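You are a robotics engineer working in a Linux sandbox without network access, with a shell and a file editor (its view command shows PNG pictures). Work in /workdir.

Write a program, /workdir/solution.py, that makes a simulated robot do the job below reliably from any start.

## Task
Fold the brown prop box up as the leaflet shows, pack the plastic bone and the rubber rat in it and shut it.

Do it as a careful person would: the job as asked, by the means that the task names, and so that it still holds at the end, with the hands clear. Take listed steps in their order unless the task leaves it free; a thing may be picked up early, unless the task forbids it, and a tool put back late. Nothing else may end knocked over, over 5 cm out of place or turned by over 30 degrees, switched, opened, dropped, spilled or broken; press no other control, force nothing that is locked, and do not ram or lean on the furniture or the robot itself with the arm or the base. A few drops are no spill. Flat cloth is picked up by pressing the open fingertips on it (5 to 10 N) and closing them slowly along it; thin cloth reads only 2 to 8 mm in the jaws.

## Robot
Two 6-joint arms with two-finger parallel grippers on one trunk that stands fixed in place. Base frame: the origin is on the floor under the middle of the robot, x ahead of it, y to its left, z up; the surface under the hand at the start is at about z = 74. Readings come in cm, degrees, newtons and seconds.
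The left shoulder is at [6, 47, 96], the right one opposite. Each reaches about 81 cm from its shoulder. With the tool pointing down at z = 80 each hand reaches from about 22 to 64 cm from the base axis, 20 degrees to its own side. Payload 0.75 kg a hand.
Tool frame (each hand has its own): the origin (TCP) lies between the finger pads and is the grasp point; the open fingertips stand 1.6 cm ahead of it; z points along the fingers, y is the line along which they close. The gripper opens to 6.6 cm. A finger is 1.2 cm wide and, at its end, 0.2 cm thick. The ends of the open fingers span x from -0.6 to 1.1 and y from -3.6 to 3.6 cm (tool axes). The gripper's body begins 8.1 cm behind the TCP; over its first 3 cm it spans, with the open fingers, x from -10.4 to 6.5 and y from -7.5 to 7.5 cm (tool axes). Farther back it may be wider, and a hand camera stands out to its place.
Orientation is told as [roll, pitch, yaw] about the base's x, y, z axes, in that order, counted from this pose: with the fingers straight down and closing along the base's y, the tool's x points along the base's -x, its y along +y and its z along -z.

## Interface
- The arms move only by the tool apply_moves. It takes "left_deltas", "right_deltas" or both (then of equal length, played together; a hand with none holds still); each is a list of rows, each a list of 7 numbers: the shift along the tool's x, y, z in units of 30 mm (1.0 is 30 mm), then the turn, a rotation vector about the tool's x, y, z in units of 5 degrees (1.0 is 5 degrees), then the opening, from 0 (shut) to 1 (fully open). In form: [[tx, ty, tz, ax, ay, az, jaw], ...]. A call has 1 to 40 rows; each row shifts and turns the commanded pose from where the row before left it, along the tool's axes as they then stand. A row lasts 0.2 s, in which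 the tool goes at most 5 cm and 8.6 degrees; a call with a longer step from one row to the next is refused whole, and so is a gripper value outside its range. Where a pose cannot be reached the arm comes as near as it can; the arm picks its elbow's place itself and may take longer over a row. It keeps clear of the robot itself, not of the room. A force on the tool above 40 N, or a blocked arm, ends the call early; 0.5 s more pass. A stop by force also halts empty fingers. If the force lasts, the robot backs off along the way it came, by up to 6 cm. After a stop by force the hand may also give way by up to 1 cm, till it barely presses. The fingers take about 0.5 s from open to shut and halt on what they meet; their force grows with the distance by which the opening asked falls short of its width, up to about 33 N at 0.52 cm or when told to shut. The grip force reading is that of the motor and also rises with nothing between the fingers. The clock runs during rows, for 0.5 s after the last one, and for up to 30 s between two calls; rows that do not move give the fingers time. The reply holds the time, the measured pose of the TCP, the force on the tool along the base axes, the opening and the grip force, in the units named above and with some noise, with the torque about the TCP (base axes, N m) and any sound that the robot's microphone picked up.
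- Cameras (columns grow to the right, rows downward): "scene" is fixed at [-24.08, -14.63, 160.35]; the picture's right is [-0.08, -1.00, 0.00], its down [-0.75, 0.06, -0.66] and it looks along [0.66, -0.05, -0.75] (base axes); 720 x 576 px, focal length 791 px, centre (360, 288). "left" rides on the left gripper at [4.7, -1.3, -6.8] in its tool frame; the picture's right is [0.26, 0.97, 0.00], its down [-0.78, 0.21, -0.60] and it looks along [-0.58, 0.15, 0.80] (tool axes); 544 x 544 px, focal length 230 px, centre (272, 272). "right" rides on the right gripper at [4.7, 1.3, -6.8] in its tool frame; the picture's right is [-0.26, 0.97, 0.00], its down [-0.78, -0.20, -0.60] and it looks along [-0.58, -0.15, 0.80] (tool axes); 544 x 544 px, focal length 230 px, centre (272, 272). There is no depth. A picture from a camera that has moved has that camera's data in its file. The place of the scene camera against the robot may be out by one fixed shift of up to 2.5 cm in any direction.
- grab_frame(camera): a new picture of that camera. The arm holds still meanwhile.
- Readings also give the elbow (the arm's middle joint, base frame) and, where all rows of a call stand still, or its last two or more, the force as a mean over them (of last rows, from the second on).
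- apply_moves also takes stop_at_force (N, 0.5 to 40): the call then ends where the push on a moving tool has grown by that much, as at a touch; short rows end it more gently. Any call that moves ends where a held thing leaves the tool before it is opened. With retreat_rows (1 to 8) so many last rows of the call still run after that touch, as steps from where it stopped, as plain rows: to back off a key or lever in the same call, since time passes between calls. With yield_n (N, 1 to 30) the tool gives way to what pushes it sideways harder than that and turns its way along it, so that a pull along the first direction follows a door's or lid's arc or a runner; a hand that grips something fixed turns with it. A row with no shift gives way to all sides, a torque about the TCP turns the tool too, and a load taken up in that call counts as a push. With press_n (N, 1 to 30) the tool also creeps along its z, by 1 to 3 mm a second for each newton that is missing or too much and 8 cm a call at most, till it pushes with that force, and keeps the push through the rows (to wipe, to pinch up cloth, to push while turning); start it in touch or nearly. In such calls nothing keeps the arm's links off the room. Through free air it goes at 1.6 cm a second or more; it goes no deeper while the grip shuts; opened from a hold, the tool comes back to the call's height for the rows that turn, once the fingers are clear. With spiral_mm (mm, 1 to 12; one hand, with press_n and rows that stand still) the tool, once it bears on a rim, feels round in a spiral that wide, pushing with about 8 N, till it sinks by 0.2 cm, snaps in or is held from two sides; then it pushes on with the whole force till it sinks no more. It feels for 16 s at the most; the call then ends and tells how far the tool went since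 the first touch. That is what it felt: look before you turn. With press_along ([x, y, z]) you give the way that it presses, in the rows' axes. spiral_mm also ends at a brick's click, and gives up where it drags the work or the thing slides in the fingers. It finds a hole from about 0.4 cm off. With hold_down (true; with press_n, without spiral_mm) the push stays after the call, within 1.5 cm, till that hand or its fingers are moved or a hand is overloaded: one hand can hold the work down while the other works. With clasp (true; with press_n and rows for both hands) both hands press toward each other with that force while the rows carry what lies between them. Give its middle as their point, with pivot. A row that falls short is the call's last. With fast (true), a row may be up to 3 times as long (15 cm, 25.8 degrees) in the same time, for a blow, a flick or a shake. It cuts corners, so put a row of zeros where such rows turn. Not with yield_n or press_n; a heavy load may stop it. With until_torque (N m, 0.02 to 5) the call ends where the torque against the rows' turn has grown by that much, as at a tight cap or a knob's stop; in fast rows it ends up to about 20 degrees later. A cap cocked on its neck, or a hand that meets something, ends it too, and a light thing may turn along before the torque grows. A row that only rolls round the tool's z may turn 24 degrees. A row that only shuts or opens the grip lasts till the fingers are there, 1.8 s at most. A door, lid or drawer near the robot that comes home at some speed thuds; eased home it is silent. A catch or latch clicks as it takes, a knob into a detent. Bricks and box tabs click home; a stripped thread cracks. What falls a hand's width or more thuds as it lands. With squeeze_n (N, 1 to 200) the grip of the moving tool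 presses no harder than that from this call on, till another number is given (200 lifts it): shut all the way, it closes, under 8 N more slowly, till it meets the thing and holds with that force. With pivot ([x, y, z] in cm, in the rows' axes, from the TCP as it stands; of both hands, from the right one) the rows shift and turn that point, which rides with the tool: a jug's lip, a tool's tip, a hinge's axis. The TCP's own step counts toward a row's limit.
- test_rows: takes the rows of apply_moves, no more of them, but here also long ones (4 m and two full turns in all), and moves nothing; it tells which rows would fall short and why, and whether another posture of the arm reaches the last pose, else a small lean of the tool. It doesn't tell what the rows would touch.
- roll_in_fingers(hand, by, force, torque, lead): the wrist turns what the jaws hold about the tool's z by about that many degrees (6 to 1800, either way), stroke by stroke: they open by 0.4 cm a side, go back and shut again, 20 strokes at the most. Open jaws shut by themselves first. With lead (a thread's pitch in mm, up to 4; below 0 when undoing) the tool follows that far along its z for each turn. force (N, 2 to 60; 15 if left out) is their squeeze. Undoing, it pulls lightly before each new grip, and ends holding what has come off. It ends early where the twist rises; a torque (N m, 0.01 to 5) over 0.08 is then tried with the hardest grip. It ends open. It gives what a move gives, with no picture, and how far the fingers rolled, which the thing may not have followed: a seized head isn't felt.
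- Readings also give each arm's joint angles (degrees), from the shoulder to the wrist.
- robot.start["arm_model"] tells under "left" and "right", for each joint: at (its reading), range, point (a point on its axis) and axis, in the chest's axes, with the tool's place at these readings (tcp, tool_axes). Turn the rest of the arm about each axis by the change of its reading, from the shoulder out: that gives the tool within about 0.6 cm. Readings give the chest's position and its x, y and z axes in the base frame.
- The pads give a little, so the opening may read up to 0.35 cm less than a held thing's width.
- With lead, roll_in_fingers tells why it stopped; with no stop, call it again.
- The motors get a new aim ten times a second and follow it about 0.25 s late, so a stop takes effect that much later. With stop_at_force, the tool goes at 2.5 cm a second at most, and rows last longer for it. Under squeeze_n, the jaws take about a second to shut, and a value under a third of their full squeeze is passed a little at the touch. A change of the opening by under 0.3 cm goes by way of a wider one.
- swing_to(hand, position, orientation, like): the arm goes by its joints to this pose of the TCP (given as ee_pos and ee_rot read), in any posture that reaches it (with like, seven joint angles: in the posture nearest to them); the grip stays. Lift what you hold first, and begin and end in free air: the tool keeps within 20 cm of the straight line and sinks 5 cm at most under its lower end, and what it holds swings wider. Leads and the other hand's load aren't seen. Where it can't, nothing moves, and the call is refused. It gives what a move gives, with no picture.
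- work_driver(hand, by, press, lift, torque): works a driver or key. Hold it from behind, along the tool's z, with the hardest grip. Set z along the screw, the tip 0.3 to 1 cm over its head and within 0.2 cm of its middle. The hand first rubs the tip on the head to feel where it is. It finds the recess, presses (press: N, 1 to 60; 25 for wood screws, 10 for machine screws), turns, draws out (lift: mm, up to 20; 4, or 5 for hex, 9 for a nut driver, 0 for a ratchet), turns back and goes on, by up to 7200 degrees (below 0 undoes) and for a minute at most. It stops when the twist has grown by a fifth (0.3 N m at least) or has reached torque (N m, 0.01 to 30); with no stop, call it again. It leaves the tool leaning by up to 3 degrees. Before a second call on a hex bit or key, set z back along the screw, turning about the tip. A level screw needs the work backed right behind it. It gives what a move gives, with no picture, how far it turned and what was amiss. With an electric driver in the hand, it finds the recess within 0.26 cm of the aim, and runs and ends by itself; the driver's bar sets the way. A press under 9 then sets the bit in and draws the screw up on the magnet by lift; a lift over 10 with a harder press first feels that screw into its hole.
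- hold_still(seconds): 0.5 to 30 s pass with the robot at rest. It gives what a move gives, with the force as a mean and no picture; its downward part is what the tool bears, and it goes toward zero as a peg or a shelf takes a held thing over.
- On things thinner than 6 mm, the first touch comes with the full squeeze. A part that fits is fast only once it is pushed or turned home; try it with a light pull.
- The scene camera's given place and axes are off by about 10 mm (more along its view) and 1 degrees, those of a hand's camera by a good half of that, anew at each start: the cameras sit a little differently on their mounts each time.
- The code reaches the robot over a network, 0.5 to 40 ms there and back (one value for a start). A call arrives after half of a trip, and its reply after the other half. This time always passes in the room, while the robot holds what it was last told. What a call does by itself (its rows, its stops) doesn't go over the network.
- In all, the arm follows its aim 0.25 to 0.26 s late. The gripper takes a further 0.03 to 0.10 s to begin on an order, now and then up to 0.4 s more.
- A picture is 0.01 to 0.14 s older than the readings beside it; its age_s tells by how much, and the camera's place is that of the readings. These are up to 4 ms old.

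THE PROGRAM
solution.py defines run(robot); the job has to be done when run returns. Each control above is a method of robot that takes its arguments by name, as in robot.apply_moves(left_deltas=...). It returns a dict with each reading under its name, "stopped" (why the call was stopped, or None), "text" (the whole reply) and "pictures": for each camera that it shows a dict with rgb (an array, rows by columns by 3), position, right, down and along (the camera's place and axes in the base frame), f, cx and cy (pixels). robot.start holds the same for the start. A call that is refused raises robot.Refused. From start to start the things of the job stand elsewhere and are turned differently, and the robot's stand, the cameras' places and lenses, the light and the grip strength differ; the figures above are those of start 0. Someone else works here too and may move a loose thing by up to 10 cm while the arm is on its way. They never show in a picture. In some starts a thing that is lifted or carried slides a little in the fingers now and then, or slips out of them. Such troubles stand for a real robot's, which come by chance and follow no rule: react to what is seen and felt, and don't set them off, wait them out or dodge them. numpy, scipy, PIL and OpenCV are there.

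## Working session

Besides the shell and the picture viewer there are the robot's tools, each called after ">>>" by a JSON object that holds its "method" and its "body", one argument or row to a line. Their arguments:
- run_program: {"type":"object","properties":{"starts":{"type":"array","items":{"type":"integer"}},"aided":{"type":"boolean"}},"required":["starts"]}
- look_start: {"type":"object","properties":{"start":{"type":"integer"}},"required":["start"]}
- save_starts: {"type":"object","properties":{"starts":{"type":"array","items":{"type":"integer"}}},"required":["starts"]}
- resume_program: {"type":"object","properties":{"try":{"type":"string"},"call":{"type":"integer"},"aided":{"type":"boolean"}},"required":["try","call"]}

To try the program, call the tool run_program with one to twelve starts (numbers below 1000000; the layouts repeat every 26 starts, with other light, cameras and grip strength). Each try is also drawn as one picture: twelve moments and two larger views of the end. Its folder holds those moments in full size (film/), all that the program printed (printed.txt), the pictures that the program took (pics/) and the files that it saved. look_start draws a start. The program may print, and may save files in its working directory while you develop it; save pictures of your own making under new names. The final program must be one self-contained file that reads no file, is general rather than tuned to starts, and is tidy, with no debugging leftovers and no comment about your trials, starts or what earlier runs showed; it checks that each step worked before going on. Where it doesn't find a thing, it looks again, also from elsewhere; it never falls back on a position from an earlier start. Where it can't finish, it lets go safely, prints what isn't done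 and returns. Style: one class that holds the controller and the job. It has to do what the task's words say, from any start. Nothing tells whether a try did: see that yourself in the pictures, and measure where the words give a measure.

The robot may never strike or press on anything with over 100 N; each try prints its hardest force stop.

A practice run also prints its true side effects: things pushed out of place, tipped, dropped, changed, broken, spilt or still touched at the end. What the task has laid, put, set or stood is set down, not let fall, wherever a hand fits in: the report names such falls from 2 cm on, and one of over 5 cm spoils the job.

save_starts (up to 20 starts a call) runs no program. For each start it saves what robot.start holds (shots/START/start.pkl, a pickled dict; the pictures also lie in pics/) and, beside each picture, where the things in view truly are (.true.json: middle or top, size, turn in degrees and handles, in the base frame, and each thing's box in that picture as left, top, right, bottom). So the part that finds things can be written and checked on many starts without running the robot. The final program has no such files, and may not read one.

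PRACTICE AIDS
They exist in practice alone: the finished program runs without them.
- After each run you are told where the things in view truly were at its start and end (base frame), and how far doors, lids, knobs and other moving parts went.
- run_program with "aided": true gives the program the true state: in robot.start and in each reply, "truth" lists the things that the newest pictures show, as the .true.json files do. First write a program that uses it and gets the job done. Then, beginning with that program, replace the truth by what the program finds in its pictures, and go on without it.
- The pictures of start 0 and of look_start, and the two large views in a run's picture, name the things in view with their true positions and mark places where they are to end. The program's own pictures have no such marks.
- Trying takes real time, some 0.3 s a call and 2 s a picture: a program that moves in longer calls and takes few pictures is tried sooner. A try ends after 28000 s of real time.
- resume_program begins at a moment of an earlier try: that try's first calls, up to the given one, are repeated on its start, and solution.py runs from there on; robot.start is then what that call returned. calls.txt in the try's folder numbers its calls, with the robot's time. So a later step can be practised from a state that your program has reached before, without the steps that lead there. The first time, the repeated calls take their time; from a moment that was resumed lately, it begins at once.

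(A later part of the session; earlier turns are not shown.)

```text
truly, parts that move: brown prop box right back ear turns from 90 (shut) to 0 (open) degrees: 0 at the start, -28 to 148.9 on the way, 87 at the end; brown prop box right side turns from 90 (shut) to 0 (open) degrees: 0 at the start, 0 to 148.3 on the way, 88 at the end; brown prop box back wall turns from 90 (shut) to 0 (open) degrees: -0 at the start, -2.8 to 3.4 on the way, 0 at the end; brown prop box right lid wing turns from 90 (shut) to 0 (open) degrees: 0 at the start, 0 to 0.4 on the way, 0.4 at the end; brown prop box lid turns from 90 (shut) to 0 (open) degrees: 0 at the start, -1.5 to 0.3 on the way, -0 at the end; brown prop box right front ear turns from 90 (shut) to 0 (open) degrees: -0 at the start, -27.8 to 139.6 on the way, 85.8 at the end; brown prop box front wall turns from 90 (shut) to 0 (open) degrees: -0 at the start, -0.2 to 90.6 on the way, 52.1 at the end; brown prop box left back ear turns from 90 (shut) to 0 (open) degrees: 0 at the start, -9.6 to 143.9 on the way, 76.9 at the end
Not done: locking the front wall; raising the left lid wing; raising the right lid wing; creasing the lid flap; raising the back wall; packing the rubber rat; packing the plastic bone; shutting the lid

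start 8: the program ran to its end; ended at 1530 s after 656 calls; force stops 13, the hardest at 47 N; side effects: none; picture: runs/079_start8/film.png
truly, at the start (base frame, cm): brown prop box middle [37.9, -22.0, 74.1], turned 165.0 degrees; plastic bone middle [37.6, 9.8, 75.2], turned -63.0 degrees; brown prop box inside top [37.9, -22.1, 74.3], turned 165.0 degrees; rubber rat middle [52.9, 9.7, 75.3], turned -1.0 degrees; brown prop box right side middle [27.7, -19.2, 74.1], turned to -0.0 degrees (shut 90.0, open 0.0); brown prop box right front ear middle [30.7, -8.3, 74.1], turned to -0.0 degrees (shut 90.0, open 0.0); brown prop box front wall middle [40.9, -11.3, 74.1], turned to -0.0 degrees (shut 90.0, open 0.0); brown prop box wall top middle [41.6, -8.6, 74.1], turned to -0.0 degrees (shut 90.0, open 0.0); brown prop box right back ear middle [24.7, -29.8, 74.1], turned to 0.0 degrees (shut 90.0, open 0.0); brown prop box back wall middle [35.0, -32.7, 74.1], turned to -0.0 degrees (shut 90.0, open 0.0); brown prop box inner wall middle [42.3, -5.9, 74.1], turned to 0.0 degrees (shut 90.0, open 0.0); brown prop box left side middle [48.1, -24.8, 74.1], turned to -0.0 degrees (shut 90.0, open 0.0); brown prop box left front ear middle [51.1, -14.0, 74.1], turned to -0.0 degrees (shut 90.0, open 0.0); brown prop box left back ear middle [45.2, -35.5, 74.1], turned to 0.0 degrees (shut 90.0, open 0.0); brown prop box right lid wing middle [22.8, -40.7, 74.1], turned to 0.0 degrees (shut 90.0, open 0.0); brown prop box lid middle [32.1, -42.9, 74.1], turned to 0.0 degrees (shut 90.0, open 0.0)
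truly, at the end (base frame, cm): brown prop box middle [35.4, -8.5, 74.1], turned -174.0 degrees; plastic bone middle [32.4, -9.9, 75.5], turned -95.0 degrees; brown prop box inside top [35.4, -8.7, 74.3], turned -174.0 degrees; rubber rat middle [39.2, -9.4, 75.4], turned -97.0 degrees; brown prop box wall top middle [34.5, -0.2, 79.0], turned to 94.9 degrees (shut 90.0, open 0.0); brown prop box front wall middle [34.5, 0.1, 76.6], turned to 89.4 degrees (shut 90.0, open 0.0); brown prop box inner wall middle [34.5, -0.6, 76.6], turned to 84.2 degrees (shut 90.0, open 0.0); brown prop box right back ear middle [30.9, -17.4, 76.6], turned to 89.4 degrees (shut 90.0, open 0.0); brown prop box lid flap middle [34.6, -1.1, 76.4], turned to 85.0 degrees (shut 90.0, open 0.0); brown prop box back wall middle [36.3, -17.3, 76.6], turned to 87.6 degrees (shut 90.0, open 0.0); brown prop box left back ear middle [41.6, -16.3, 76.6], turned to 89.4 degrees (shut 90.0, open 0.0); brown prop box right side middle [27.2, -9.4, 76.6], turned to 89.8 degrees (shut 90.0, open 0.0); brown prop box right lid wing middle [28.0, -9.8, 76.8], turned to 98.7 degrees (shut 90.0, open 0.0); brown prop box lid middle [35.4, -9.2, 78.7], turned to 94.7 degrees (shut 90.0, open 0.0)
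truly, parts that move: brown prop box right side turns from 90 (shut) to 0 (open) degrees: -0 at the start, -0 to 145.4 on the way, 89.8 at the end; brown prop box right front ear turns from 90 (shut) to 0 (open) degrees: -0 at the start, -20.8 to 146 on the way, 89.6 at the end; brown prop box front wall turns from 90 (shut) to 0 (open) degrees: -0 at the start, -1 to 90.5 on the way, 89.4 at the end; brown prop box wall top turns from 90 (shut) to 0 (open) degrees: -0 at the start, -0.2 to 106.6 on the way, 94.9 at the end; brown prop box right back ear turns from 90 (shut) to 0 (open) degrees: 0 at the start, -21.2 to 149.3 on the way, 89.4 at the end; brown prop box back wall turns from 90 (shut) to 0 (open) degrees: -0 at the start, -0.6 to 90.5 on the way, 87.6 at the end; brown prop box inner wall turns from 90 (shut) to 0 (open) degrees: 0 at the start, -0.1 to 108.7 on the way, 84.2 at the end; brown prop box left side turns from 90 (shut) to 0 (open) degrees: -0 at the start, -0 to 138.8 on the way, 89.8 at the end

start 13: the program ran to its end; ended at 1758 s after 760 calls; force stops 40, the hardest at 58 N; side effects: none; picture: runs/079_start13/film.png
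truly, at the start (base frame, cm): brown prop box middle [39.9, -13.9, 74.1], turned -157.0 degrees; plastic bone middle [30.4, 12.8, 75.2], turned -125.0 degrees; brown prop box inside top [39.9, -14.0, 74.3], turned -157.0 degrees; rubber rat middle [55.3, 12.1, 75.3], turned 160.0 degrees; brown prop box inner wall middle [33.4, 1.5, 74.1], turned to 0.0 degrees (shut 90.0, open 0.0); brown prop box right side middle [30.1, -18.0, 74.1], turned to 0.0 degrees (shut 90.0, open 0.0); brown prop box wall top middle [34.5, -1.0, 74.1], turned to -0.0 degrees (shut 90.0, open 0.0); brown prop box right front ear middle [25.7, -7.6, 74.1], turned to -0.0 degrees (shut 90.0, open 0.0); brown prop box front wall middle [35.6, -3.6, 74.1], turned to -0.0 degrees (shut 90.0, open 0.0); brown prop box left front ear middle [45.3, 0.6, 74.1], turned to -0.0 degrees (shut 90.0, open 0.0); brown prop box right back ear middle [34.4, -28.2, 74.1], turned to 0.0 degrees (shut 90.0, open 0.0); brown prop box back wall middle [44.2, -24.2, 74.1], turned to -0.0 degrees (shut 90.0, open 0.0); brown prop box left side middle [49.7, -9.8, 74.1], turned to 0.0 degrees (shut 90.0, open 0.0); brown prop box left back ear middle [53.9, -20.0, 74.1], turned to 0.0 degrees (shut 90.0, open 0.0); brown prop box right lid wing middle [39.5, -37.9, 74.1], turned to 0.0 degrees (shut 90.0, open 0.0); brown prop box lid middle [48.2, -33.9, 74.1], turned to 0.0 degrees (shut 90.0, open 0.0)
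truly, at the end (base frame, cm): brown prop box middle [46.5, -13.4, 74.1], turned -162.0 degrees; plastic bone middle [43.3, -13.9, 75.5], turned -66.0 degrees; brown prop box inside top [46.5, -13.5, 74.3], turned -162.0 degrees; rubber rat middle [48.4, -12.8, 75.6], turned 138.0 degrees; brown prop box right back ear middle [44.0, -22.9, 76.5], turned to 89.5 degrees (shut 90.0, open 0.0); brown prop box right lid wing middle [39.5, -15.9, 77.6], turned to 98.7 degrees (shut 90.0, open 0.0); brown prop box right side middle [38.8, -15.8, 76.6], turned to 91.5 degrees (shut 90.0, open 0.0); brown prop box back wall middle [49.2, -21.7, 76.6], turned to 87.3 degrees (shut 90.0, open 0.0); brown prop box lid middle [46.7, -14.1, 79.4], turned to 90.1 degrees (shut 90.0, open 0.0); brown prop box left back ear middle [54.1, -19.6, 76.5], turned to 89.5 degrees (shut 90.0, open 0.0)
truly, parts that move: brown prop box inner wall turns from 90 (shut) to 0 (open) degrees: 0 at the start, 0 to 108.6 on the way, 85.3 at the end; brown prop box right side turns from 90 (shut) to 0 (open) degrees: 0 at the start, 0 to 144.5 on the way, 91.5 at the end; brown prop box wall top turns from 90 (shut) to 0 (open) degrees: -0 at the start, -0.1 to 108.8 on the way, 93.9 at the end; brown prop box right front ear turns from 90 (shut) to 0 (open) degrees: -0 at the start, -18.4 to 143.7 on the way, 89.6 at the end; brown prop box front wall turns from 90 (shut) to 0 (open) degrees: -0 at the start, -1.1 to 90.5 on the way, 89.5 at the end; brown prop box left front ear turns from 90 (shut) to 0 (open) degrees: -0 at the start, -8.1 to 137.7 on the way, 89.6 at the end; brown prop box right back ear turns from 90 (shut) to 0 (open) degrees: 0 at the start, -18.7 to 145.2 on the way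, 89.5 at the end; brown prop box back wall turns from 90 (shut) to 0 (open) degrees: -0 at the start, -0.8 to 90.5 on the way, 87.3 at the end

start 18: the program ran to its end; ended at 1448 s after 592 calls; force stops 2, the hardest at 40 N; side effects: none; picture: runs/079_start18/film.png
truly, at the start (base frame, cm): brown prop box middle [46.3, -13.0, 74.1], turned 163.0 degrees; plastic bone middle [33.0, 17.4, 75.2], turned 136.0 degrees; brown prop box inside top [46.2, -13.2, 74.3], turned 163.0 degrees; rubber rat middle [54.1, 19.9, 75.3], turned -12.0 degrees; brown prop box right back ear middle [32.8, -20.4, 74.1], turned to 0.0 degrees (shut 90.0, open 0.0); brown prop box right side middle [36.1, -9.9, 74.1], turned to 0.0 degrees (shut 90.0, open 0.0); brown prop box back wall middle [42.9, -23.7, 74.1], turned to -0.0 degrees (shut 90.0, open 0.0); brown prop box right lid wing middle [30.5, -31.2, 74.1], turned to 0.0 degrees (shut 90.0, open 0.0); brown prop box lid middle [39.7, -33.8, 74.1], turned to 0.0 degrees (shut 90.0, open 0.0); brown prop box left back ear middle [53.0, -26.8, 74.1], turned to 0.0 degrees (shut 90.0, open 0.0); brown prop box right front ear middle [39.5, 0.9, 74.1], turned to -0.0 degrees (shut 90.0, open 0.0); brown prop box left side middle [56.4, -16.2, 74.1], turned to 0.0 degrees (shut 90.0, open 0.0); brown prop box front wall middle [49.6, -2.4, 74.1], turned to -0.0 degrees (shut 90.0, open 0.0); brown prop box wall top middle [50.4, 0.2, 74.1], turned to -0.0 degrees (shut 90.0, open 0.0); brown prop box left lid wing middle [48.8, -37.0, 74.1], turned to 0.0 degrees (shut 90.0, open 0.0); brown prop box inner wall middle [51.3, 2.9, 74.1], turned to 0.0 degrees (shut 90.0, open 0.0)
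truly, at the end (base frame, cm): brown prop box middle [39.0, -12.4, 74.1], turned 179.0 degrees; plastic bone middle [35.8, -13.8, 75.5], turned -101.0 degrees; brown prop box inside top [38.9, -12.6, 74.3], turned 179.0 degrees; rubber rat middle [42.6, -13.3, 75.6], turned -107.0 degrees; brown prop box right back ear middle [33.4, -20.7, 76.6], turned to 89.4 degrees (shut 90.0, open 0.0); brown prop box back wall middle [38.8, -21.2, 76.6], turned to 87.6 degrees (shut 90.0, open 0.0); brown prop box left back ear middle [44.2, -20.8, 76.6], turned to 89.4 degrees (shut 90.0, open 0.0); brown prop box wall top middle [39.1, -4.1, 79.0], turned to 94.9 degrees (shut 90.0, open 0.0); brown prop box lid middle [38.9, -13.1, 78.7], turned to 94.7 degrees (shut 90.0, open 0.0); brown prop box right lid wing middle [31.6, -12.7, 76.8], turned to 99.9 degrees (shut 90.0, open 0.0); brown prop box right side middle [30.8, -12.3, 76.6], turned to 89.8 degrees (shut 90.0, open 0.0); brown prop box front wall middle [39.1, -3.7, 76.6], turned to 89.4 degrees (shut 90.0, open 0.0); brown prop box inner wall middle [39.1, -4.4, 76.6], turned to 84.2 degrees (shut 90.0, open 0.0); brown prop box lid flap middle [39.1, -4.9, 76.4], turned to 85.0 degrees (shut 90.0, open 0.0)
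truly, parts that move: brown prop box right back ear turns from 90 (shut) to 0 (open) degrees: 0 at the start, -21.1 to 145.2 on the way, 89.4 at the end; brown prop box right side turns from 90 (shut) to 0 (open) degrees: 0 at the start, 0 to 145.4 on the way, 89.8 at the end; brown prop box back wall turns from 90 (shut) to 0 (open) degrees: -0 at the start, -0.5 to 90.5 on the way, 87.6 at the end; brown prop box right lid wing turns from 90 (shut) to 0 (open) degrees: 0 at the start, 0 to 169.4 on the way, 99.9 at the end; brown prop box lid turns from 90 (shut) to 0 (open) degrees: 0 at the start, -1.3 to 94.7 on the way, 94.7 at the end; brown prop box left back ear turns from 90 (shut) to 0 (open) degrees: 0 at the start, -9.6 to 142.1 on the way, 89.4 at the end; brown prop box right front ear turns from 90 (shut) to 0 (open) degrees: -0 at the start, -20.8 to 145.5 on the way, 89.6 at the end; brown prop box left side turns from 90 (shut) to 0 (open) degrees: 0 at the start, 0 to 140.7 on the way, 89.8 at the end

start 19: the program ran to its end; ended at 1746 s after 728 calls; force stops 7, the hardest at 44 N; side effects: none; picture: runs/079_start19/film.png
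truly, at the start (base frame, cm): brown prop box middle [34.8, -13.6, 74.1], turned 176.0 degrees; plastic bone middle [31.1, 11.6, 75.2], turned 1.0 degrees; brown prop box inside top [34.8, -13.8, 74.3], turned 176.0 degrees; rubber rat middle [55.8, 4.8, 75.3], turned -154.0 degrees; brown prop box back wall middle [34.0, -24.7, 74.1], turned to -0.0 degrees (shut 90.0, open 0.0); brown prop box left back ear middle [44.6, -25.4, 74.1], turned to 0.0 degrees (shut 90.0, open 0.0); brown prop box left side middle [45.4, -14.4, 74.1], turned to 0.0 degrees (shut 90.0, open 0.0); brown prop box right back ear middle [23.4, -23.9, 74.1], turned to 0.0 degrees (shut 90.0, open 0.0); brown prop box right side middle [24.2, -12.9, 74.1], turned to 0.0 degrees (shut 90.0, open 0.0); brown prop box lid middle [33.2, -35.3, 74.1], turned to 0.0 degrees (shut 90.0, open 0.0); brown prop box left lid wing middle [42.8, -36.3, 74.1], turned to 0.0 degrees (shut 90.0, open 0.0); brown prop box front wall middle [35.6, -2.5, 74.1], turned to -0.0 degrees (shut 90.0, open 0.0); brown prop box right lid wing middle [23.6, -34.9, 74.1], turned to 0.0 degrees (shut 90.0, open 0.0); brown prop box left front ear middle [46.2, -3.2, 74.1], turned to -0.0 degrees (shut 90.0, open 0.0); brown prop box wall top middle [35.8, 0.3, 74.1], turned to -0.0 degrees (shut 90.0, open 0.0); brown prop box right front ear middle [25.0, -1.6, 74.1], turned to -0.0 degrees (shut 90.0, open 0.0)
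truly, at the end (base frame, cm): brown prop box middle [41.9, -21.6, 74.1], turned -173.0 degrees; plastic bone middle [45.4, -22.3, 75.5], turned -82.0 degrees; brown prop box inside top [41.9, -21.8, 74.3], turned -173.0 degrees; rubber rat middle [38.5, -24.0, 75.6], turned 88.0 degrees; brown prop box right back ear middle [37.5, -30.5, 76.6], turned to 89.4 degrees (shut 90.0, open 0.0); brown prop box back wall middle [42.9, -30.3, 76.6], turned to 87.6 degrees (shut 90.0, open 0.0); brown prop box right lid wing middle [34.6, -22.9, 76.8], turned to 100.8 degrees (shut 90.0, open 0.0); brown prop box right side middle [33.8, -22.6, 76.6], turned to 89.8 degrees (shut 90.0, open 0.0); brown prop box lid middle [41.9, -22.3, 78.7], turned to 94.7 degrees (shut 90.0, open 0.0); brown prop box left back ear middle [48.2, -29.2, 76.6], turned to 89.4 degrees (shut 90.0, open 0.0); brown prop box left lid wing middle [49.5, -21.1, 76.8], turned to 92.8 degrees (shut 90.0, open 0.0); brown prop box wall top middle [40.9, -13.3, 79.0], turned to 94.9 degrees (shut 90.0, open 0.0); brown prop box left side middle [50.0, -20.6, 76.6], turned to 89.8 degrees (shut 90.0, open 0.0); brown prop box lid flap middle [41.0, -14.1, 76.4], turned to 85.0 degrees (shut 90.0, open 0.0); brown prop box inner wall middle [40.9, -13.7, 76.6], turned to 84.2 degrees (shut 90.0, open 0.0); brown prop box front wall middle [40.8, -13.0, 76.6], turned to 89.4 degrees (shut 90.0, open 0.0)
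truly, parts that move: brown prop box back wall turns from 90 (shut) to 0 (open) degrees: -0 at the start, -1.1 to 90.5 on the way, 87.6 at the end; brown prop box left back ear turns from 90 (shut) to 0 (open) degrees: 0 at the start, -4 to 140.6 on the way, 89.4 at the end; brown prop box left side turns from 90 (shut) to 0 (open) degrees: 0 at the start, 0 to 137.1 on the way, 89.8 at the end; brown prop box right back ear turns from 90 (shut) to 0 (open) degrees: 0 at the start, -17.8 to 150.3 on the way, 89.4 at the end; brown prop box right side turns from 90 (shut) to 0 (open) degrees: 0 at the start, 0 to 144 on the way, 89.8 at the end; brown prop box lid turns from 90 (shut) to 0 (open) degrees: 0 at the start, -1 to 94.7 on the way, 94.7 at the end; brown prop box left lid wing turns from 90 (shut) to 0 (open) degrees: 0 at the start, 0 to 156.4 on the way, 92.8 at the end; brown prop box front wall turns from 90 (shut) to 0 (open) degrees: -0 at the start, -1 to 90.8 on the way, 89.4 at the end

start 21: the program ran to its end; ended at 1815 s after 862 calls; force stops 99, the hardest at 40 N; side effects: none; picture: runs/079_start21/film.png
truly, at the start (base frame, cm): brown prop box middle [45.7, -9.1, 74.1], turned 172.0 degrees; plastic bone middle [41.8, 19.8, 75.2], turned -161.0 degrees; brown prop box inside top [45.7, -9.3, 74.3], turned 172.0 degrees; rubber rat middle [60.6, 15.4, 75.3], turned 10.0 degrees; brown prop box right side middle [35.2, -7.7, 74.1], turned to 0.0 degrees (shut 90.0, open 0.0); brown prop box right back ear middle [33.7, -18.7, 74.1], turned to 0.0 degrees (shut 90.0, open 0.0); brown prop box inner wall middle [47.9, 7.4, 74.1], turned to 0.0 degrees (shut 90.0, open 0.0); brown prop box wall top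 middle [47.5, 4.7, 74.1], turned to -0.0 degrees (shut 90.0, open 0.0); brown prop box right front ear middle [36.7, 3.5, 74.1], turned to -0.0 degrees (shut 90.0, open 0.0); brown prop box back wall middle [44.2, -20.1, 74.1], turned to -0.0 degrees (shut 90.0, open 0.0); brown prop box front wall middle [47.2, 1.9, 74.1], turned to -0.0 degrees (shut 90.0, open 0.0); brown prop box right lid wing middle [33.2, -29.7, 74.1], turned to 0.0 degrees (shut 90.0, open 0.0); brown prop box lid middle [42.8, -30.6, 74.1], turned to 0.0 degrees (shut 90.0, open 0.0); brown prop box left side middle [56.2, -10.5, 74.1], turned to 0.0 degrees (shut 90.0, open 0.0); brown prop box left back ear middle [54.7, -21.5, 74.1], turned to 0.0 degrees (shut 90.0, open 0.0); brown prop box left front ear middle [57.7, 0.6, 74.1], turned to -0.0 degrees (shut 90.0, open 0.0)
truly, at the end (base frame, cm): brown prop box middle [36.4, -8.2, 74.2], turned -169.0 degrees; plastic bone middle [48.0, 19.5, 75.2], turned -179.0 degrees; brown prop box inside top [36.5, -8.4, 74.3], turned -169.0 degrees; rubber rat middle [60.6, 15.4, 75.3], turned 10.0 degrees; brown prop box right lid wing middle [31.1, -31.7, 74.2], turned to 0.6 degrees (shut 90.0, open 0.0); brown prop box lid flap middle [42.3, -39.6, 74.2], turned to 0.2 degrees (shut 90.0, open 0.0); brown prop box wall top middle [34.3, 3.2, 78.4], turned to 34.3 degrees (shut 90.0, open 0.0); brown prop box inner wall middle [34.7, 1.0, 79.5], turned to 75.3 degrees (shut 90.0, open 0.0); brown prop box lid middle [40.4, -29.6, 74.1], turned to 0.0 degrees (shut 90.0, open 0.0); brown prop box right front ear middle [29.5, -0.8, 76.8], turned to 84.7 degrees (shut 90.0, open 0.0); brown prop box front wall middle [34.5, 1.8, 76.1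], turned to 52.3 degrees (shut 90.0, open 0.0); brown prop box right back ear middle [32.6, -17.8, 76.8], turned to 82.4 degrees (shut 90.0, open 0.0); brown prop box left front ear middle [40.2, 1.3, 76.9], turned to 83.0 degrees (shut 90.0, open 0.0); brown prop box left lid wing middle [49.9, -28.1, 74.2], turned to 0.4 degrees (shut 90.0, open 0.0); brown prop box back wall middle [38.5, -19.2, 74.2], turned to -0.0 degrees (shut 90.0, open 0.0); brown prop box left back ear middle [43.6, -15.7, 76.9], turned to 82.8 degrees (shut 90.0, open 0.0)
truly, parts that move: brown prop box right side turns from 90 (shut) to 0 (open) degrees: 0 at the start, 0 to 146 on the way, 86.5 at the end; brown prop box right back ear turns from 90 (shut) to 0 (open) degrees: 0 at the start, -22.6 to 142.7 on the way, 82.4 at the end; brown prop box inner wall turns from 90 (shut) to 0 (open) degrees: 0 at the start, 0 to 136.8 on the way, 75.3 at the end; brown prop box wall top turns from 90 (shut) to 0 (open) degrees: -0 at the start, -0.1 to 60.7 on the way, 34.3 at the end; brown prop box right front ear turns from 90 (shut) to 0 (open) degrees: -0 at the start, -22.2 to 143 on the way, 84.7 at the end; brown prop box back wall turns from 90 (shut) to 0 (open) degrees: -0 at the start, -3.5 to 2.8 on the way, -0 at the end; brown prop box front wall turns from 90 (shut) to 0 (open) degrees: -0 at the start, -0.2 to 90.7 on the way, 52.3 at the end; brown prop box right lid wing turns from 90 (shut) to 0 (open) degrees: 0 at the start, 0 to 0.9 on the way, 0.6 at the end
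Not done: locking the front wall; raising the left lid wing; raising the right lid wing; creasing the lid flap; raising the back wall; packing the rubber rat; packing the plastic bone; shutting the lid

start 36: the program ran to its end; ended at 1319 s after 556 calls; force stops 4, the hardest at 42 N; side effects: none; picture: runs/079_start36/film.png
truly, at the start (base frame, cm): brown prop box middle [49.2, -22.3, 74.1], turned 155.0 degrees; plastic bone middle [37.7, 6.2, 75.2], turned 26.0 degrees; brown prop box inside top [49.1, -22.4, 74.3], turned 155.0 degrees; rubber rat middle [52.8, 6.9, 75.3], turned -127.0 degrees; brown prop box back wall middle [44.5, -32.4, 74.1], turned to -0.0 degrees (shut 90.0, open 0.0); brown prop box right back ear middle [34.9, -27.8, 74.1], turned to 0.0 degrees (shut 90.0, open 0.0); brown prop box right side middle [39.6, -17.8, 74.1], turned to 0.0 degrees (shut 90.0, open 0.0); brown prop box left back ear middle [54.1, -36.8, 74.1], turned to 0.0 degrees (shut 90.0, open 0.0); brown prop box left side middle [58.8, -26.8, 74.1], turned to 0.0 degrees (shut 90.0, open 0.0); brown prop box lid middle [40.0, -42.0, 74.1], turned to 0.0 degrees (shut 90.0, open 0.0); brown prop box front wall middle [53.9, -12.2, 74.1], turned to -0.0 degrees (shut 90.0, open 0.0); brown prop box right lid wing middle [31.1, -38.2, 74.1], turned to 0.0 degrees (shut 90.0, open 0.0); brown prop box right front ear middle [44.4, -7.6, 74.1], turned to -0.0 degrees (shut 90.0, open 0.0); brown prop box wall top middle [55.1, -9.7, 74.1], turned to -0.0 degrees (shut 90.0, open 0.0); brown prop box left lid wing middle [48.5, -46.3, 74.1], turned to 0.0 degrees (shut 90.0, open 0.0); brown prop box left front ear middle [63.6, -16.6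, 74.1], turned to -0.0 degrees (shut 90.0, open 0.0)
truly, at the end (base frame, cm): brown prop box middle [39.7, -17.4, 74.1], turned -180.0 degrees; plastic bone middle [42.4, -18.3, 75.5], turned -80.0 degrees; brown prop box inside top [39.7, -17.6, 74.3], turned -180.0 degrees; rubber rat middle [36.8, -19.4, 75.6], turned 115.0 degrees; brown prop box right back ear middle [34.4, -25.8, 76.6], turned to 89.4 degrees (shut 90.0, open 0.0); brown prop box back wall middle [39.8, -26.2, 76.6], turned to 87.6 degrees (shut 90.0, open 0.0); brown prop box left back ear middle [45.2, -25.8, 76.6], turned to 89.4 degrees (shut 90.0, open 0.0); brown prop box right lid wing middle [32.4, -17.9, 76.8], turned to 100.0 degrees (shut 90.0, open 0.0); brown prop box lid middle [39.8, -18.1, 78.7], turned to 94.7 degrees (shut 90.0, open 0.0); brown prop box right side middle [31.6, -17.5, 76.6], turned to 89.8 degrees (shut 90.0, open 0.0); brown prop box left lid wing middle [47.2, -17.9, 76.8], turned to 96.6 degrees (shut 90.0, open 0.0); brown prop box left side middle [47.9, -17.4, 76.6], turned to 89.8 degrees (shut 90.0, open 0.0); brown prop box wall top middle [39.7, -9.1, 79.0], turned to 94.2 degrees (shut 90.0, open 0.0); brown prop box right front ear middle [34.5, -9.1, 76.6], turned to 89.6 degrees (shut 90.0, open 0.0)
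truly, parts that move: brown prop box back wall turns from 90 (shut) to 0 (open) degrees: -0 at the start, -0.7 to 90.5 on the way, 87.6 at the end; brown prop box right back ear turns from 90 (shut) to 0 (open) degrees: 0 at the start, -26.3 to 148.1 on the way, 89.4 at the end; brown prop box right side turns from 90 (shut) to 0 (open) degrees: 0 at the start, 0 to 147.3 on the way, 89.8 at the end; brown prop box left back ear turns from 90 (shut) to 0 (open) degrees: 0 at the start, -15.2 to 141.8 on the way, 89.4 at the end; brown prop box left side turns from 90 (shut) to 0 (open) degrees: 0 at the start, 0 to 143.3 on the way, 89.8 at the end; brown prop box lid turns from 90 (shut) to 0 (open) degrees: 0 at the start, -1 to 94.7 on the way, 94.7 at the end; brown prop box front wall turns from 90 (shut) to 0 (open) degrees: -0 at the start, -0.6 to 90.6 on the way, 89.4 at the end; brown prop box right lid wing turns from 90 (shut) to 0 (open) degrees: 0 at the start, 0 to 169.4 on the way, 100 at the end

start 40: the program ran to its end; ended at 1530 s after 663 calls; force stops 9, the hardest at 45 N; side effects: none; picture: runs/079_start40/film.png
truly, at the start (base frame, cm): brown prop box middle [35.6, -13.0, 74.1], turned 145.0 degrees; plastic bone middle [27.5, 12.4, 75.2], turned -134.0 degrees; brown prop box inside top [35.5, -13.2, 74.3], turned 145.0 degrees; rubber rat middle [53.4, 9.4, 75.3], turned 68.0 degrees; brown prop box right side middle [26.9, -6.9, 74.1], turned to 0.0 degrees (shut 90.0, open 0.0); brown prop box back wall middle [29.2, -22.1, 74.1], turned to -0.0 degrees (shut 90.0, open 0.0); brown prop box right back ear middle [20.5, -16.0, 74.1], turned to 0.0 degrees (shut 90.0, open 0.0); brown prop box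 left side middle [44.3, -19.1, 74.1], turned to 0.0 degrees (shut 90.0, open 0.0); brown prop box front wall middle [42.0, -3.9, 74.1], turned to -0.0 degrees (shut 90.0, open 0.0); brown prop box left back ear middle [37.9, -28.2, 74.1], turned to 0.0 degrees (shut 90.0, open 0.0); brown prop box right front ear middle [33.3, 2.3, 74.1], turned to -0.0 degrees (shut 90.0, open 0.0); brown prop box wall top middle [43.6, -1.6, 74.1], turned to -0.0 degrees (shut 90.0, open 0.0); brown prop box left front ear middle [50.7, -9.9, 74.1], turned to -0.0 degrees (shut 90.0, open 0.0); brown prop box inner wall middle [45.1, 0.6, 74.1], turned to 0.0 degrees (shut 90.0, open 0.0); brown prop box lid middle [23.1, -30.8, 74.1], turned to 0.0 degrees (shut 90.0, open 0.0); brown prop box right lid wing middle [15.0, -25.6, 74.1], turned to 0.0 degrees (shut 90.0, open 0.0)
truly, at the end (base frame, cm): brown prop box middle [41.3, -19.5, 74.1], turned -173.0 degrees; plastic bone middle [44.7, -20.3, 75.5], turned 96.0 degrees; brown prop box inside top [41.3, -19.7, 74.3], turned -173.0 degrees; rubber rat middle [38.4, -20.2, 75.6], turned -51.0 degrees; brown prop box right back ear middle [37.0, -28.5, 76.6], turned to 89.4 degrees (shut 90.0, open 0.0); brown prop box back wall middle [42.4, -28.2, 76.6], turned to 87.6 degrees (shut 90.0, open 0.0); brown prop box right lid wing middle [34.0, -20.9, 76.8], turned to 99.8 degrees (shut 90.0, open 0.0); brown prop box right side middle [33.2, -20.5, 76.6], turned to 89.7 degrees (shut 90.0, open 0.0); brown prop box lid middle [41.4, -20.2, 78.7], turned to 94.7 degrees (shut 90.0, open 0.0); brown prop box left back ear middle [47.7, -27.1, 76.6], turned to 89.4 degrees (shut 90.0, open 0.0); brown prop box left lid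 wing middle [48.8, -19.0, 76.8], turned to 93.9 degrees (shut 90.0, open 0.0); brown prop box left side middle [49.4, -18.4, 76.6], turned to 89.7 degrees (shut 90.0, open 0.0); brown prop box wall top middle [40.2, -11.2, 79.0], turned to 94.5 degrees (shut 90.0, open 0.0); brown prop box lid flap middle [40.3, -12.0, 76.4], turned to 85.0 degrees (shut 90.0, open 0.0); brown prop box inner wall middle [40.3, -11.6, 76.6], turned to 84.7 degrees (shut 90.0, open 0.0)
truly, parts that move: brown prop box right side turns from 90 (shut) to 0 (open) degrees: 0 at the start, 0 to 144.3 on the way, 89.7 at the end; brown prop box back wall turns from 90 (shut) to 0 (open) degrees: -0 at the start, -0.3 to 90.5 on the way, 87.6 at the end; brown prop box right back ear turns from 90 (shut) to 0 (open) degrees: 0 at the start, -18.3 to 144 on the way, 89.4 at the end; brown prop box left side turns from 90 (shut) to 0 (open) degrees: 0 at the start, 0 to 140.2 on the way, 89.7 at the end; brown prop box front wall turns from 90 (shut) to 0 (open) degrees: -0 at the start, -0.4 to 90.6 on the way, 89.5 at the end; brown prop box left back ear turns from 90 (shut) to 0 (open) degrees: 0 at the start, -8.6 to 141.1 on the way, 89.4 at the end; brown prop box right front ear turns from 90 (shut) to 0 (open) degrees: -0 at the start, -18 to 146.1 on the way, 89.6 at the end; brown prop box wall top turns from 90 (shut) to 0 (open) degrees: -0 at the start, -0.1 to 109.5 on the way, 94.5 at the end

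start 51: the program ran to its end; ended at 1830 s after 906 calls; force stops 145, the hardest at 40 N; side effects: none; picture: runs/079_start51/film.png
truly, at the start (base frame, cm): brown prop box middle [44.2, -6.5, 74.1], turned 179.0 degrees; plastic bone middle [34.6, 13.5, 75.2], turned -138.0 degrees; brown prop box inside top [44.2, -6.6, 74.3], turned 179.0 degrees; rubber rat middle [63.7, 10.3, 75.3], turned -69.0 degrees; brown prop box inner wall middle [44.6, 10.2, 74.1], turned to 0.0 degrees (shut 90.0, open 0.0); brown prop box wall top middle [44.6, 7.4, 74.1], turned to -0.0 degrees (shut 90.0, open 0.0); brown prop box right front ear middle [33.9, 5.0, 74.1], turned to -0.0 degrees (shut 90.0, open 0.0); brown prop box front wall middle [44.5, 4.7, 74.1], turned to -0.0 degrees (shut 90.0, open 0.0); brown prop box right back ear middle [33.4, -17.3, 74.1], turned to 0.0 degrees (shut 90.0, open 0.0); brown prop box right side middle [33.6, -6.2, 74.1], turned to 0.0 degrees (shut 90.0, open 0.0); brown prop box back wall middle [44.0, -17.6, 74.1], turned to -0.0 degrees (shut 90.0, open 0.0); brown prop box right lid wing middle [34.1, -28.3, 74.1], turned to 0.0 degrees (shut 90.0, open 0.0); brown prop box left front ear middle [55.1, 4.5, 74.1], turned to -0.0 degrees (shut 90.0, open 0.0); brown prop box lid middle [43.7, -28.2, 74.1], turned to 0.0 degrees (shut 90.0, open 0.0); brown prop box left back ear middle [54.6, -17.8, 74.1], turned to 0.0 degrees (shut 90.0, open 0.0); brown prop box left side middle [54.8, -6.7, 74.1], turned to 0.0 degrees (shut 90.0, open 0.0)
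truly, at the end (base frame, cm): brown prop box middle [38.2, -11.3, 74.2], turned -169.0 degrees; plastic bone middle [46.2, 13.0, 75.2], turned 150.0 degrees; brown prop box inside top [38.2, -11.5, 74.3], turned -169.0 degrees; rubber rat middle [63.7, 10.3, 75.3], turned -69.0 degrees; brown prop box right lid wing middle [33.0, -34.8, 74.2], turned to 0.3 degrees (shut 90.0, open 0.0); brown prop box lid flap middle [44.4, -42.6, 74.2], turned to 0.1 degrees (shut 90.0, open 0.0); brown prop box lid middle [42.4, -32.6, 74.1], turned to 0.0 degrees (shut 90.0, open 0.0); brown prop box right back ear middle [34.4, -21.0, 76.7], turned to 81.8 degrees (shut 90.0, open 0.0); brown prop box wall top middle [35.8, 0.3, 78.3], turned to 8.0 degrees (shut 90.0, open 0.0); brown prop box inner wall middle [36.2, -1.4, 80.1], turned to 81.1 degrees (shut 90.0, open 0.0); brown prop box back wall middle [40.3, -22.2, 74.2], turned to -0.0 degrees (shut 90.0, open 0.0); brown prop box left lid wing middle [51.9, -31.1, 74.2], turned to 0.2 degrees (shut 90.0, open 0.0); brown prop box right front ear middle [31.2, -4.0, 76.7], turned to 85.0 degrees (shut 90.0, open 0.0); brown prop box front wall middle [36.2, -1.3, 76.1], turned to 51.7 degrees (shut 90.0, open 0.0); brown prop box left back ear middle [45.5, -18.6, 76.9], turned to 84.2 degrees (shut 90.0, open 0.0); brown prop box right side middle [30.0, -12.9, 76.6], turned to 87.0 degrees (shut 90.0, open 0.0)
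truly, parts that move: brown prop box inner wall turns from 90 (shut) to 0 (open) degrees: 0 at the start, 0 to 136.9 on the way, 81.1 at the end; brown prop box wall top turns from 90 (shut) to 0 (open) degrees: -0 at the start, -10.8 to 31.3 on the way, 8 at the end; brown prop box right front ear turns from 90 (shut) to 0 (open) degrees: -0 at the start, -24.9 to 140.6 on the way, 85 at the end; brown prop box front wall turns from 90 (shut) to 0 (open) degrees: -0 at the start, -1.1 to 91.7 on the way, 51.7 at the end; brown prop box right back ear turns from 90 (shut) to 0 (open) degrees: 0 at the start, -25.3 to 141.4 on the way, 81.8 at the end; brown prop box right side turns from 90 (shut) to 0 (open) degrees: 0 at the start, 0 to 146.9 on the way, 87 at the end; brown prop box back wall turns from 90 (shut) to 0 (open) degrees: -0 at the start, -3.7 to 3.3 on the way, -0 at the end; brown prop box right lid wing turns from 90 (shut) to 0 (open) degrees: 0 at the start, 0 to 0.7 on the way, 0.3 at the end
Not done: locking the front wall; raising the left lid wing; raising the right lid wing; creasing the lid flap; raising the back wall; packing the rubber rat; packing the plastic bone; shutting the lid

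start 29: the program ran to its end; ended at 1841 s after 845 calls; force stops 62, the hardest at 43 N; side effects: none; picture: runs/079_start29/film.png
truly, at the start (base frame, cm): brown prop box middle [39.6, -5.0, 74.1], turned -152.0 degrees; plastic bone middle [38.1, 21.3, 75.2], turned -166.0 degrees; brown prop box inside top [39.7, -5.1, 74.3], turned -152.0 degrees; rubber rat middle [64.3, 22.2, 75.3], turned 94.0 degrees; brown prop box inner wall middle [31.8, 9.8, 74.1], turned to 0.0 degrees (shut 90.0, open 0.0); brown prop box left front ear middle [43.7, 9.9, 74.1], turned to -0.0 degrees (shut 90.0, open 0.0); brown prop box wall top middle [33.1, 7.3, 74.1], turned to -0.0 degrees (shut 90.0, open 0.0); brown prop box front wall middle [34.4, 4.9, 74.1], turned to -0.0 degrees (shut 90.0, open 0.0); brown prop box right side middle [30.2, -9.9, 74.1], turned to 0.0 degrees (shut 90.0, open 0.0); brown prop box right front ear middle [25.0, 0.0, 74.1], turned to -0.0 degrees (shut 90.0, open 0.0); brown prop box right back ear middle [35.4, -19.7, 74.1], turned to 0.0 degrees (shut 90.0, open 0.0); brown prop box back wall middle [44.8, -14.8, 74.1], turned to -0.0 degrees (shut 90.0, open 0.0); brown prop box left side middle [49.0, 0.0, 74.1], turned to 0.0 degrees (shut 90.0, open 0.0); brown prop box right lid wing middle [41.4, -29.0, 74.1], turned to 0.0 degrees (shut 90.0, open 0.0); brown prop box left back ear middle [54.1, -9.8, 74.1], turned to 0.0 degrees (shut 90.0, open 0.0); brown prop box lid middle [49.7, -24.2, 74.1], turned to 0.0 degrees (shut 90.0, open 0.0)
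truly, at the end (base frame, cm): brown prop box middle [36.7, -7.6, 74.1], turned -163.0 degrees; plastic bone middle [44.2, 21.8, 75.2], turned 121.0 degrees; brown prop box inside top [36.7, -7.8, 74.3], turned -163.0 degrees; rubber rat middle [64.3, 22.2, 75.3], turned 94.0 degrees; brown prop box right lid wing middle [33.8, -31.5, 74.2], turned to 0.1 degrees (shut 90.0, open 0.0); brown prop box wall top middle [33.2, 3.7, 78.3], turned to 13.7 degrees (shut 90.0, open 0.0); brown prop box lid flap middle [45.9, -38.1, 74.2], turned to 0.0 degrees (shut 90.0, open 0.0); brown prop box inner wall middle [33.8, 1.9, 80.0], turned to 80.8 degrees (shut 90.0, open 0.0); brown prop box lid middle [42.9, -28.4, 74.2], turned to -0.1 degrees (shut 90.0, open 0.0); brown prop box front wall middle [33.7, 2.1, 76.1], turned to 51.8 degrees (shut 90.0, open 0.0); brown prop box right front ear middle [29.0, -1.0, 76.8], turned to 85.1 degrees (shut 90.0, open 0.0); brown prop box right back ear middle [33.8, -17.5, 76.8], turned to 83.0 degrees (shut 90.0, open 0.0); brown prop box back wall middle [39.9, -18.3, 74.2], turned to 0.1 degrees (shut 90.0, open 0.0); brown prop box left lid wing middle [52.2, -26.0, 74.2], turned to 0.1 degrees (shut 90.0, open 0.0); brown prop box left back ear middle [44.8, -14.4, 76.9], turned to 79.4 degrees (shut 90.0, open 0.0); brown prop box right side middle [28.7, -10.0, 76.6], turned to 85.7 degrees (shut 90.0, open 0.0)
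truly, parts that move: brown prop box inner wall turns from 90 (shut) to 0 (open) degrees: 0 at the start, 0 to 137 on the way, 80.8 at the end; brown prop box left front ear turns from 90 (shut) to 0 (open) degrees: -0 at the start, -10.6 to 128.6 on the way, 81.4 at the end; brown prop box wall top turns from 90 (shut) to 0 (open) degrees: -0 at the start, -10.4 to 33.2 on the way, 13.7 at the end; brown prop box front wall turns from 90 (shut) to 0 (open) degrees: -0 at the start, -0.3 to 90.7 on the way, 51.8 at the end; brown prop box right side turns from 90 (shut) to 0 (open) degrees: 0 at the start, 0 to 144.7 on the way, 85.7 at the end; brown prop box right front ear turns from 90 (shut) to 0 (open) degrees: -0 at the start, -19.1 to 144.5 on the way, 85.1 at the end; brown prop box right back ear turns from 90 (shut) to 0 (open) degrees: 0 at the start, -19.5 to 143.6 on the way, 83 at the end; brown prop box back wall turns from 90 (shut) to 0 (open) degrees: -0 at the start, -0.7 to 3.1 on the way, 0.1 at the end
Not done: locking the front wall; raising the left lid wing; raising the right lid wing; creasing the lid flap; raising the back wall; packing the rubber rat; packing the plastic bone; shutting the lid
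```

```bash
cd /workdir; wc -l fin/*.py; for s in 2 6; do echo "=== start $s"; awk '/== 8 /{f=1} /== 9 /{f=0} f' runs/079_start$s/log.txt | cut -c1-220 | head -60; done
```

```text
   303 fin/a_geom.py
   272 fin/b_vision.py
    78 fin/c_room.py
    59 fin/d_ways.py
   338 fin/e_steps.py
   393 fin/f_core.py
   223 fin/g_plan.py
   348 fin/h_fold.py
   172 fin/i_pack.py
    57 fin/j_run.py
     9 fin/x1.py
     2 fin/x2.py
    13 fin/x3.py
    79 fin/z_dev.py
  2346 total
=== start 2
#240 == 8 creasing the top of the front wall t=634 real=849
#242   look r ok 116:0.91 (34,-23,0)e(0.4,0.4,0.2) lfe=95~2/82
#248  stroke 0 sq9 (-1,0) 12 -1 peak None slid-1.2
#250   look r ok 125:0.91 (35,-24,4)e(0.3,0.3,0.0) lfe=94~2/83
#258  stroke 0 sq0 (-1,0) 12 -1 peak 32 slid-1.7
#260   look r ok 106:0.87 (35,-26,6)e(0.3,0.3,-0.1) lfe=94~2/83 iw=2~3/8
#267  stroke 2 sq1 (-1,0) 12 -1 peak 34 slid-1.7
#269   look r ok 127:0.95 (36,-28,8)e(0.3,0.2,0.0) lfe=93~2/83 iw=4~3/14
#269  drag (36,-28,8) -> (42,-24,6)
#271   look r ok 139:0.99 (36,-28,8)e(0.4,0.3,0.1) lfe=93~2/83 iw=4~3/14
#278   look r ok 140:0.99 (42,-24,6)e(0.4,0.5,0.3) lfe=93~3/83 iw=4~3/14
#280   look r ok 96:0.99 (42,-24,6)e(0.4,0.4,0.2) lfe=91~2/83 iw=5~3/14
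#288  stroke 7 sq2 (1,0) 12 1 peak 37 slid-1.4
#290   look r ok 96:0.94 (42,-25,7)e(0.5,0.3,0.4) lfe=90~2/82 wt=6~3/-1 iw=8~3/20
#293   look l ok 212:0.96 (42,-25,7)e(0.5,0.4,0.3) lfe=90~2/82 wt=6~2/-1 iw=8~3/20
#298   look l ok 189:0.96 (42,-25,7)e(0.5,0.4,0.2) lfe=90~2/82 wt=6~3/0 iw=9~3/20
#308   look l ok 154:0.95 (42,-25,7)e(0.4,0.4,0.1) lfe=90~2/82 wt=49~4/1 iw=16~4/71
=== start 6
#238 == 8 creasing the top of the front wall t=619 real=841
#240   look r ok 104:0.95 (36,-23,13)e(0.7,0.2,0.0) rbe=79~2/89
#247  stroke 0 sq9 (-1,0) 12 -1 peak 31 slid-1.5
#249   look r ok 93:0.89 (37,-25,17)e(0.5,0.0,-1.1) rbe=79~2/88 iw=2~3/7
#257  stroke 3 sq0 (-1,0) 12 -1 peak 34 slid-1.2
#259   look r ok 100:0.96 (38,-26,18)e(0.7,0.0,-0.7) rbe=79~2/88 iw=5~3/13
#259  carry plastic bone 1.9 left (48,10,300) (0.0,0.0,-1.0)
#262   look l ok 99:1.00 (38,-25,19)e(0.5,0.2,-0.2) rbe=79~2/88 iw=4~3/13
#264   look l ok 161:0.98 (38,-25,19)e(0.5,0.2,-0.1) rbe=80~2/88 iw=5~3/13
#266   look l ok 204:0.99 (38,-26,19)e(0.6,0.0,-0.3) rbe=80~2/88 iw=5~3/13
#268   look l ok 251:0.98 (38,-26,19)e(0.6,0.0,-0.2) rbe=80~2/88 iw=5~3/13
#270   look l ok 212:0.99 (38,-26,19)e(0.6,0.0,-0.2) rbe=80~2/88 iw=6~3/13
#272   look l ok 125:0.99 (38,-26,19)e(0.6,0.0,-0.3) rbe=81~2/88 iw=6~3/13
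#274   look l ok 278:0.98 (38,-26,19)e(0.6,0.0,-0.2) rbe=81~2/88 iw=6~3/13
#274  carry plastic bone 1.9 left (48,10,300) (0.0,0.0,-1.0)
#276   sight plastic bone True (30.3,12.5,66.0) (0.0,0.0,1.0)
#276  carry plastic bone 1.9 left (48,10,300) (0.0,0.0,-1.0)
#286   sight plastic bone True (47.7,10.0,120.0) (0.5,0.2,0.0)
#286  drag (38,-26,19) -> (36,-10,12)
#289   look r ok 169:0.99 (38,-26,19)e(0.7,0.2,0.0) rbe=81~2/88 iw=6~3/13
#296   look r ok 171:0.98 (36,-10,14)e(0.7,0.2,-0.1) rbe=82~2/88 iw=6~3/13
#299   look l ok 213:0.98 (36,-10,14)e(0.7,0.1,-0.1) rbe=82~2/88 iw=6~3/13
#304   look l ok 188:0.98 (36,-10,14)e(0.7,0.2,0.5) rbe=83~2/88 iw=6~3/13
#306   ! stopped in row 3 (left): F at 40 N  (-2.8,18.8,1.1)
#308   ! stopped in row 4 (left): F at 40 N  (-2.7,18.4,1.1)
#318   look l ok 162:0.98 (36,-10,14)e(0.6,0.2,0.6) rbe=83~2/88 wt=52~4/24 iw=16~4/50
```

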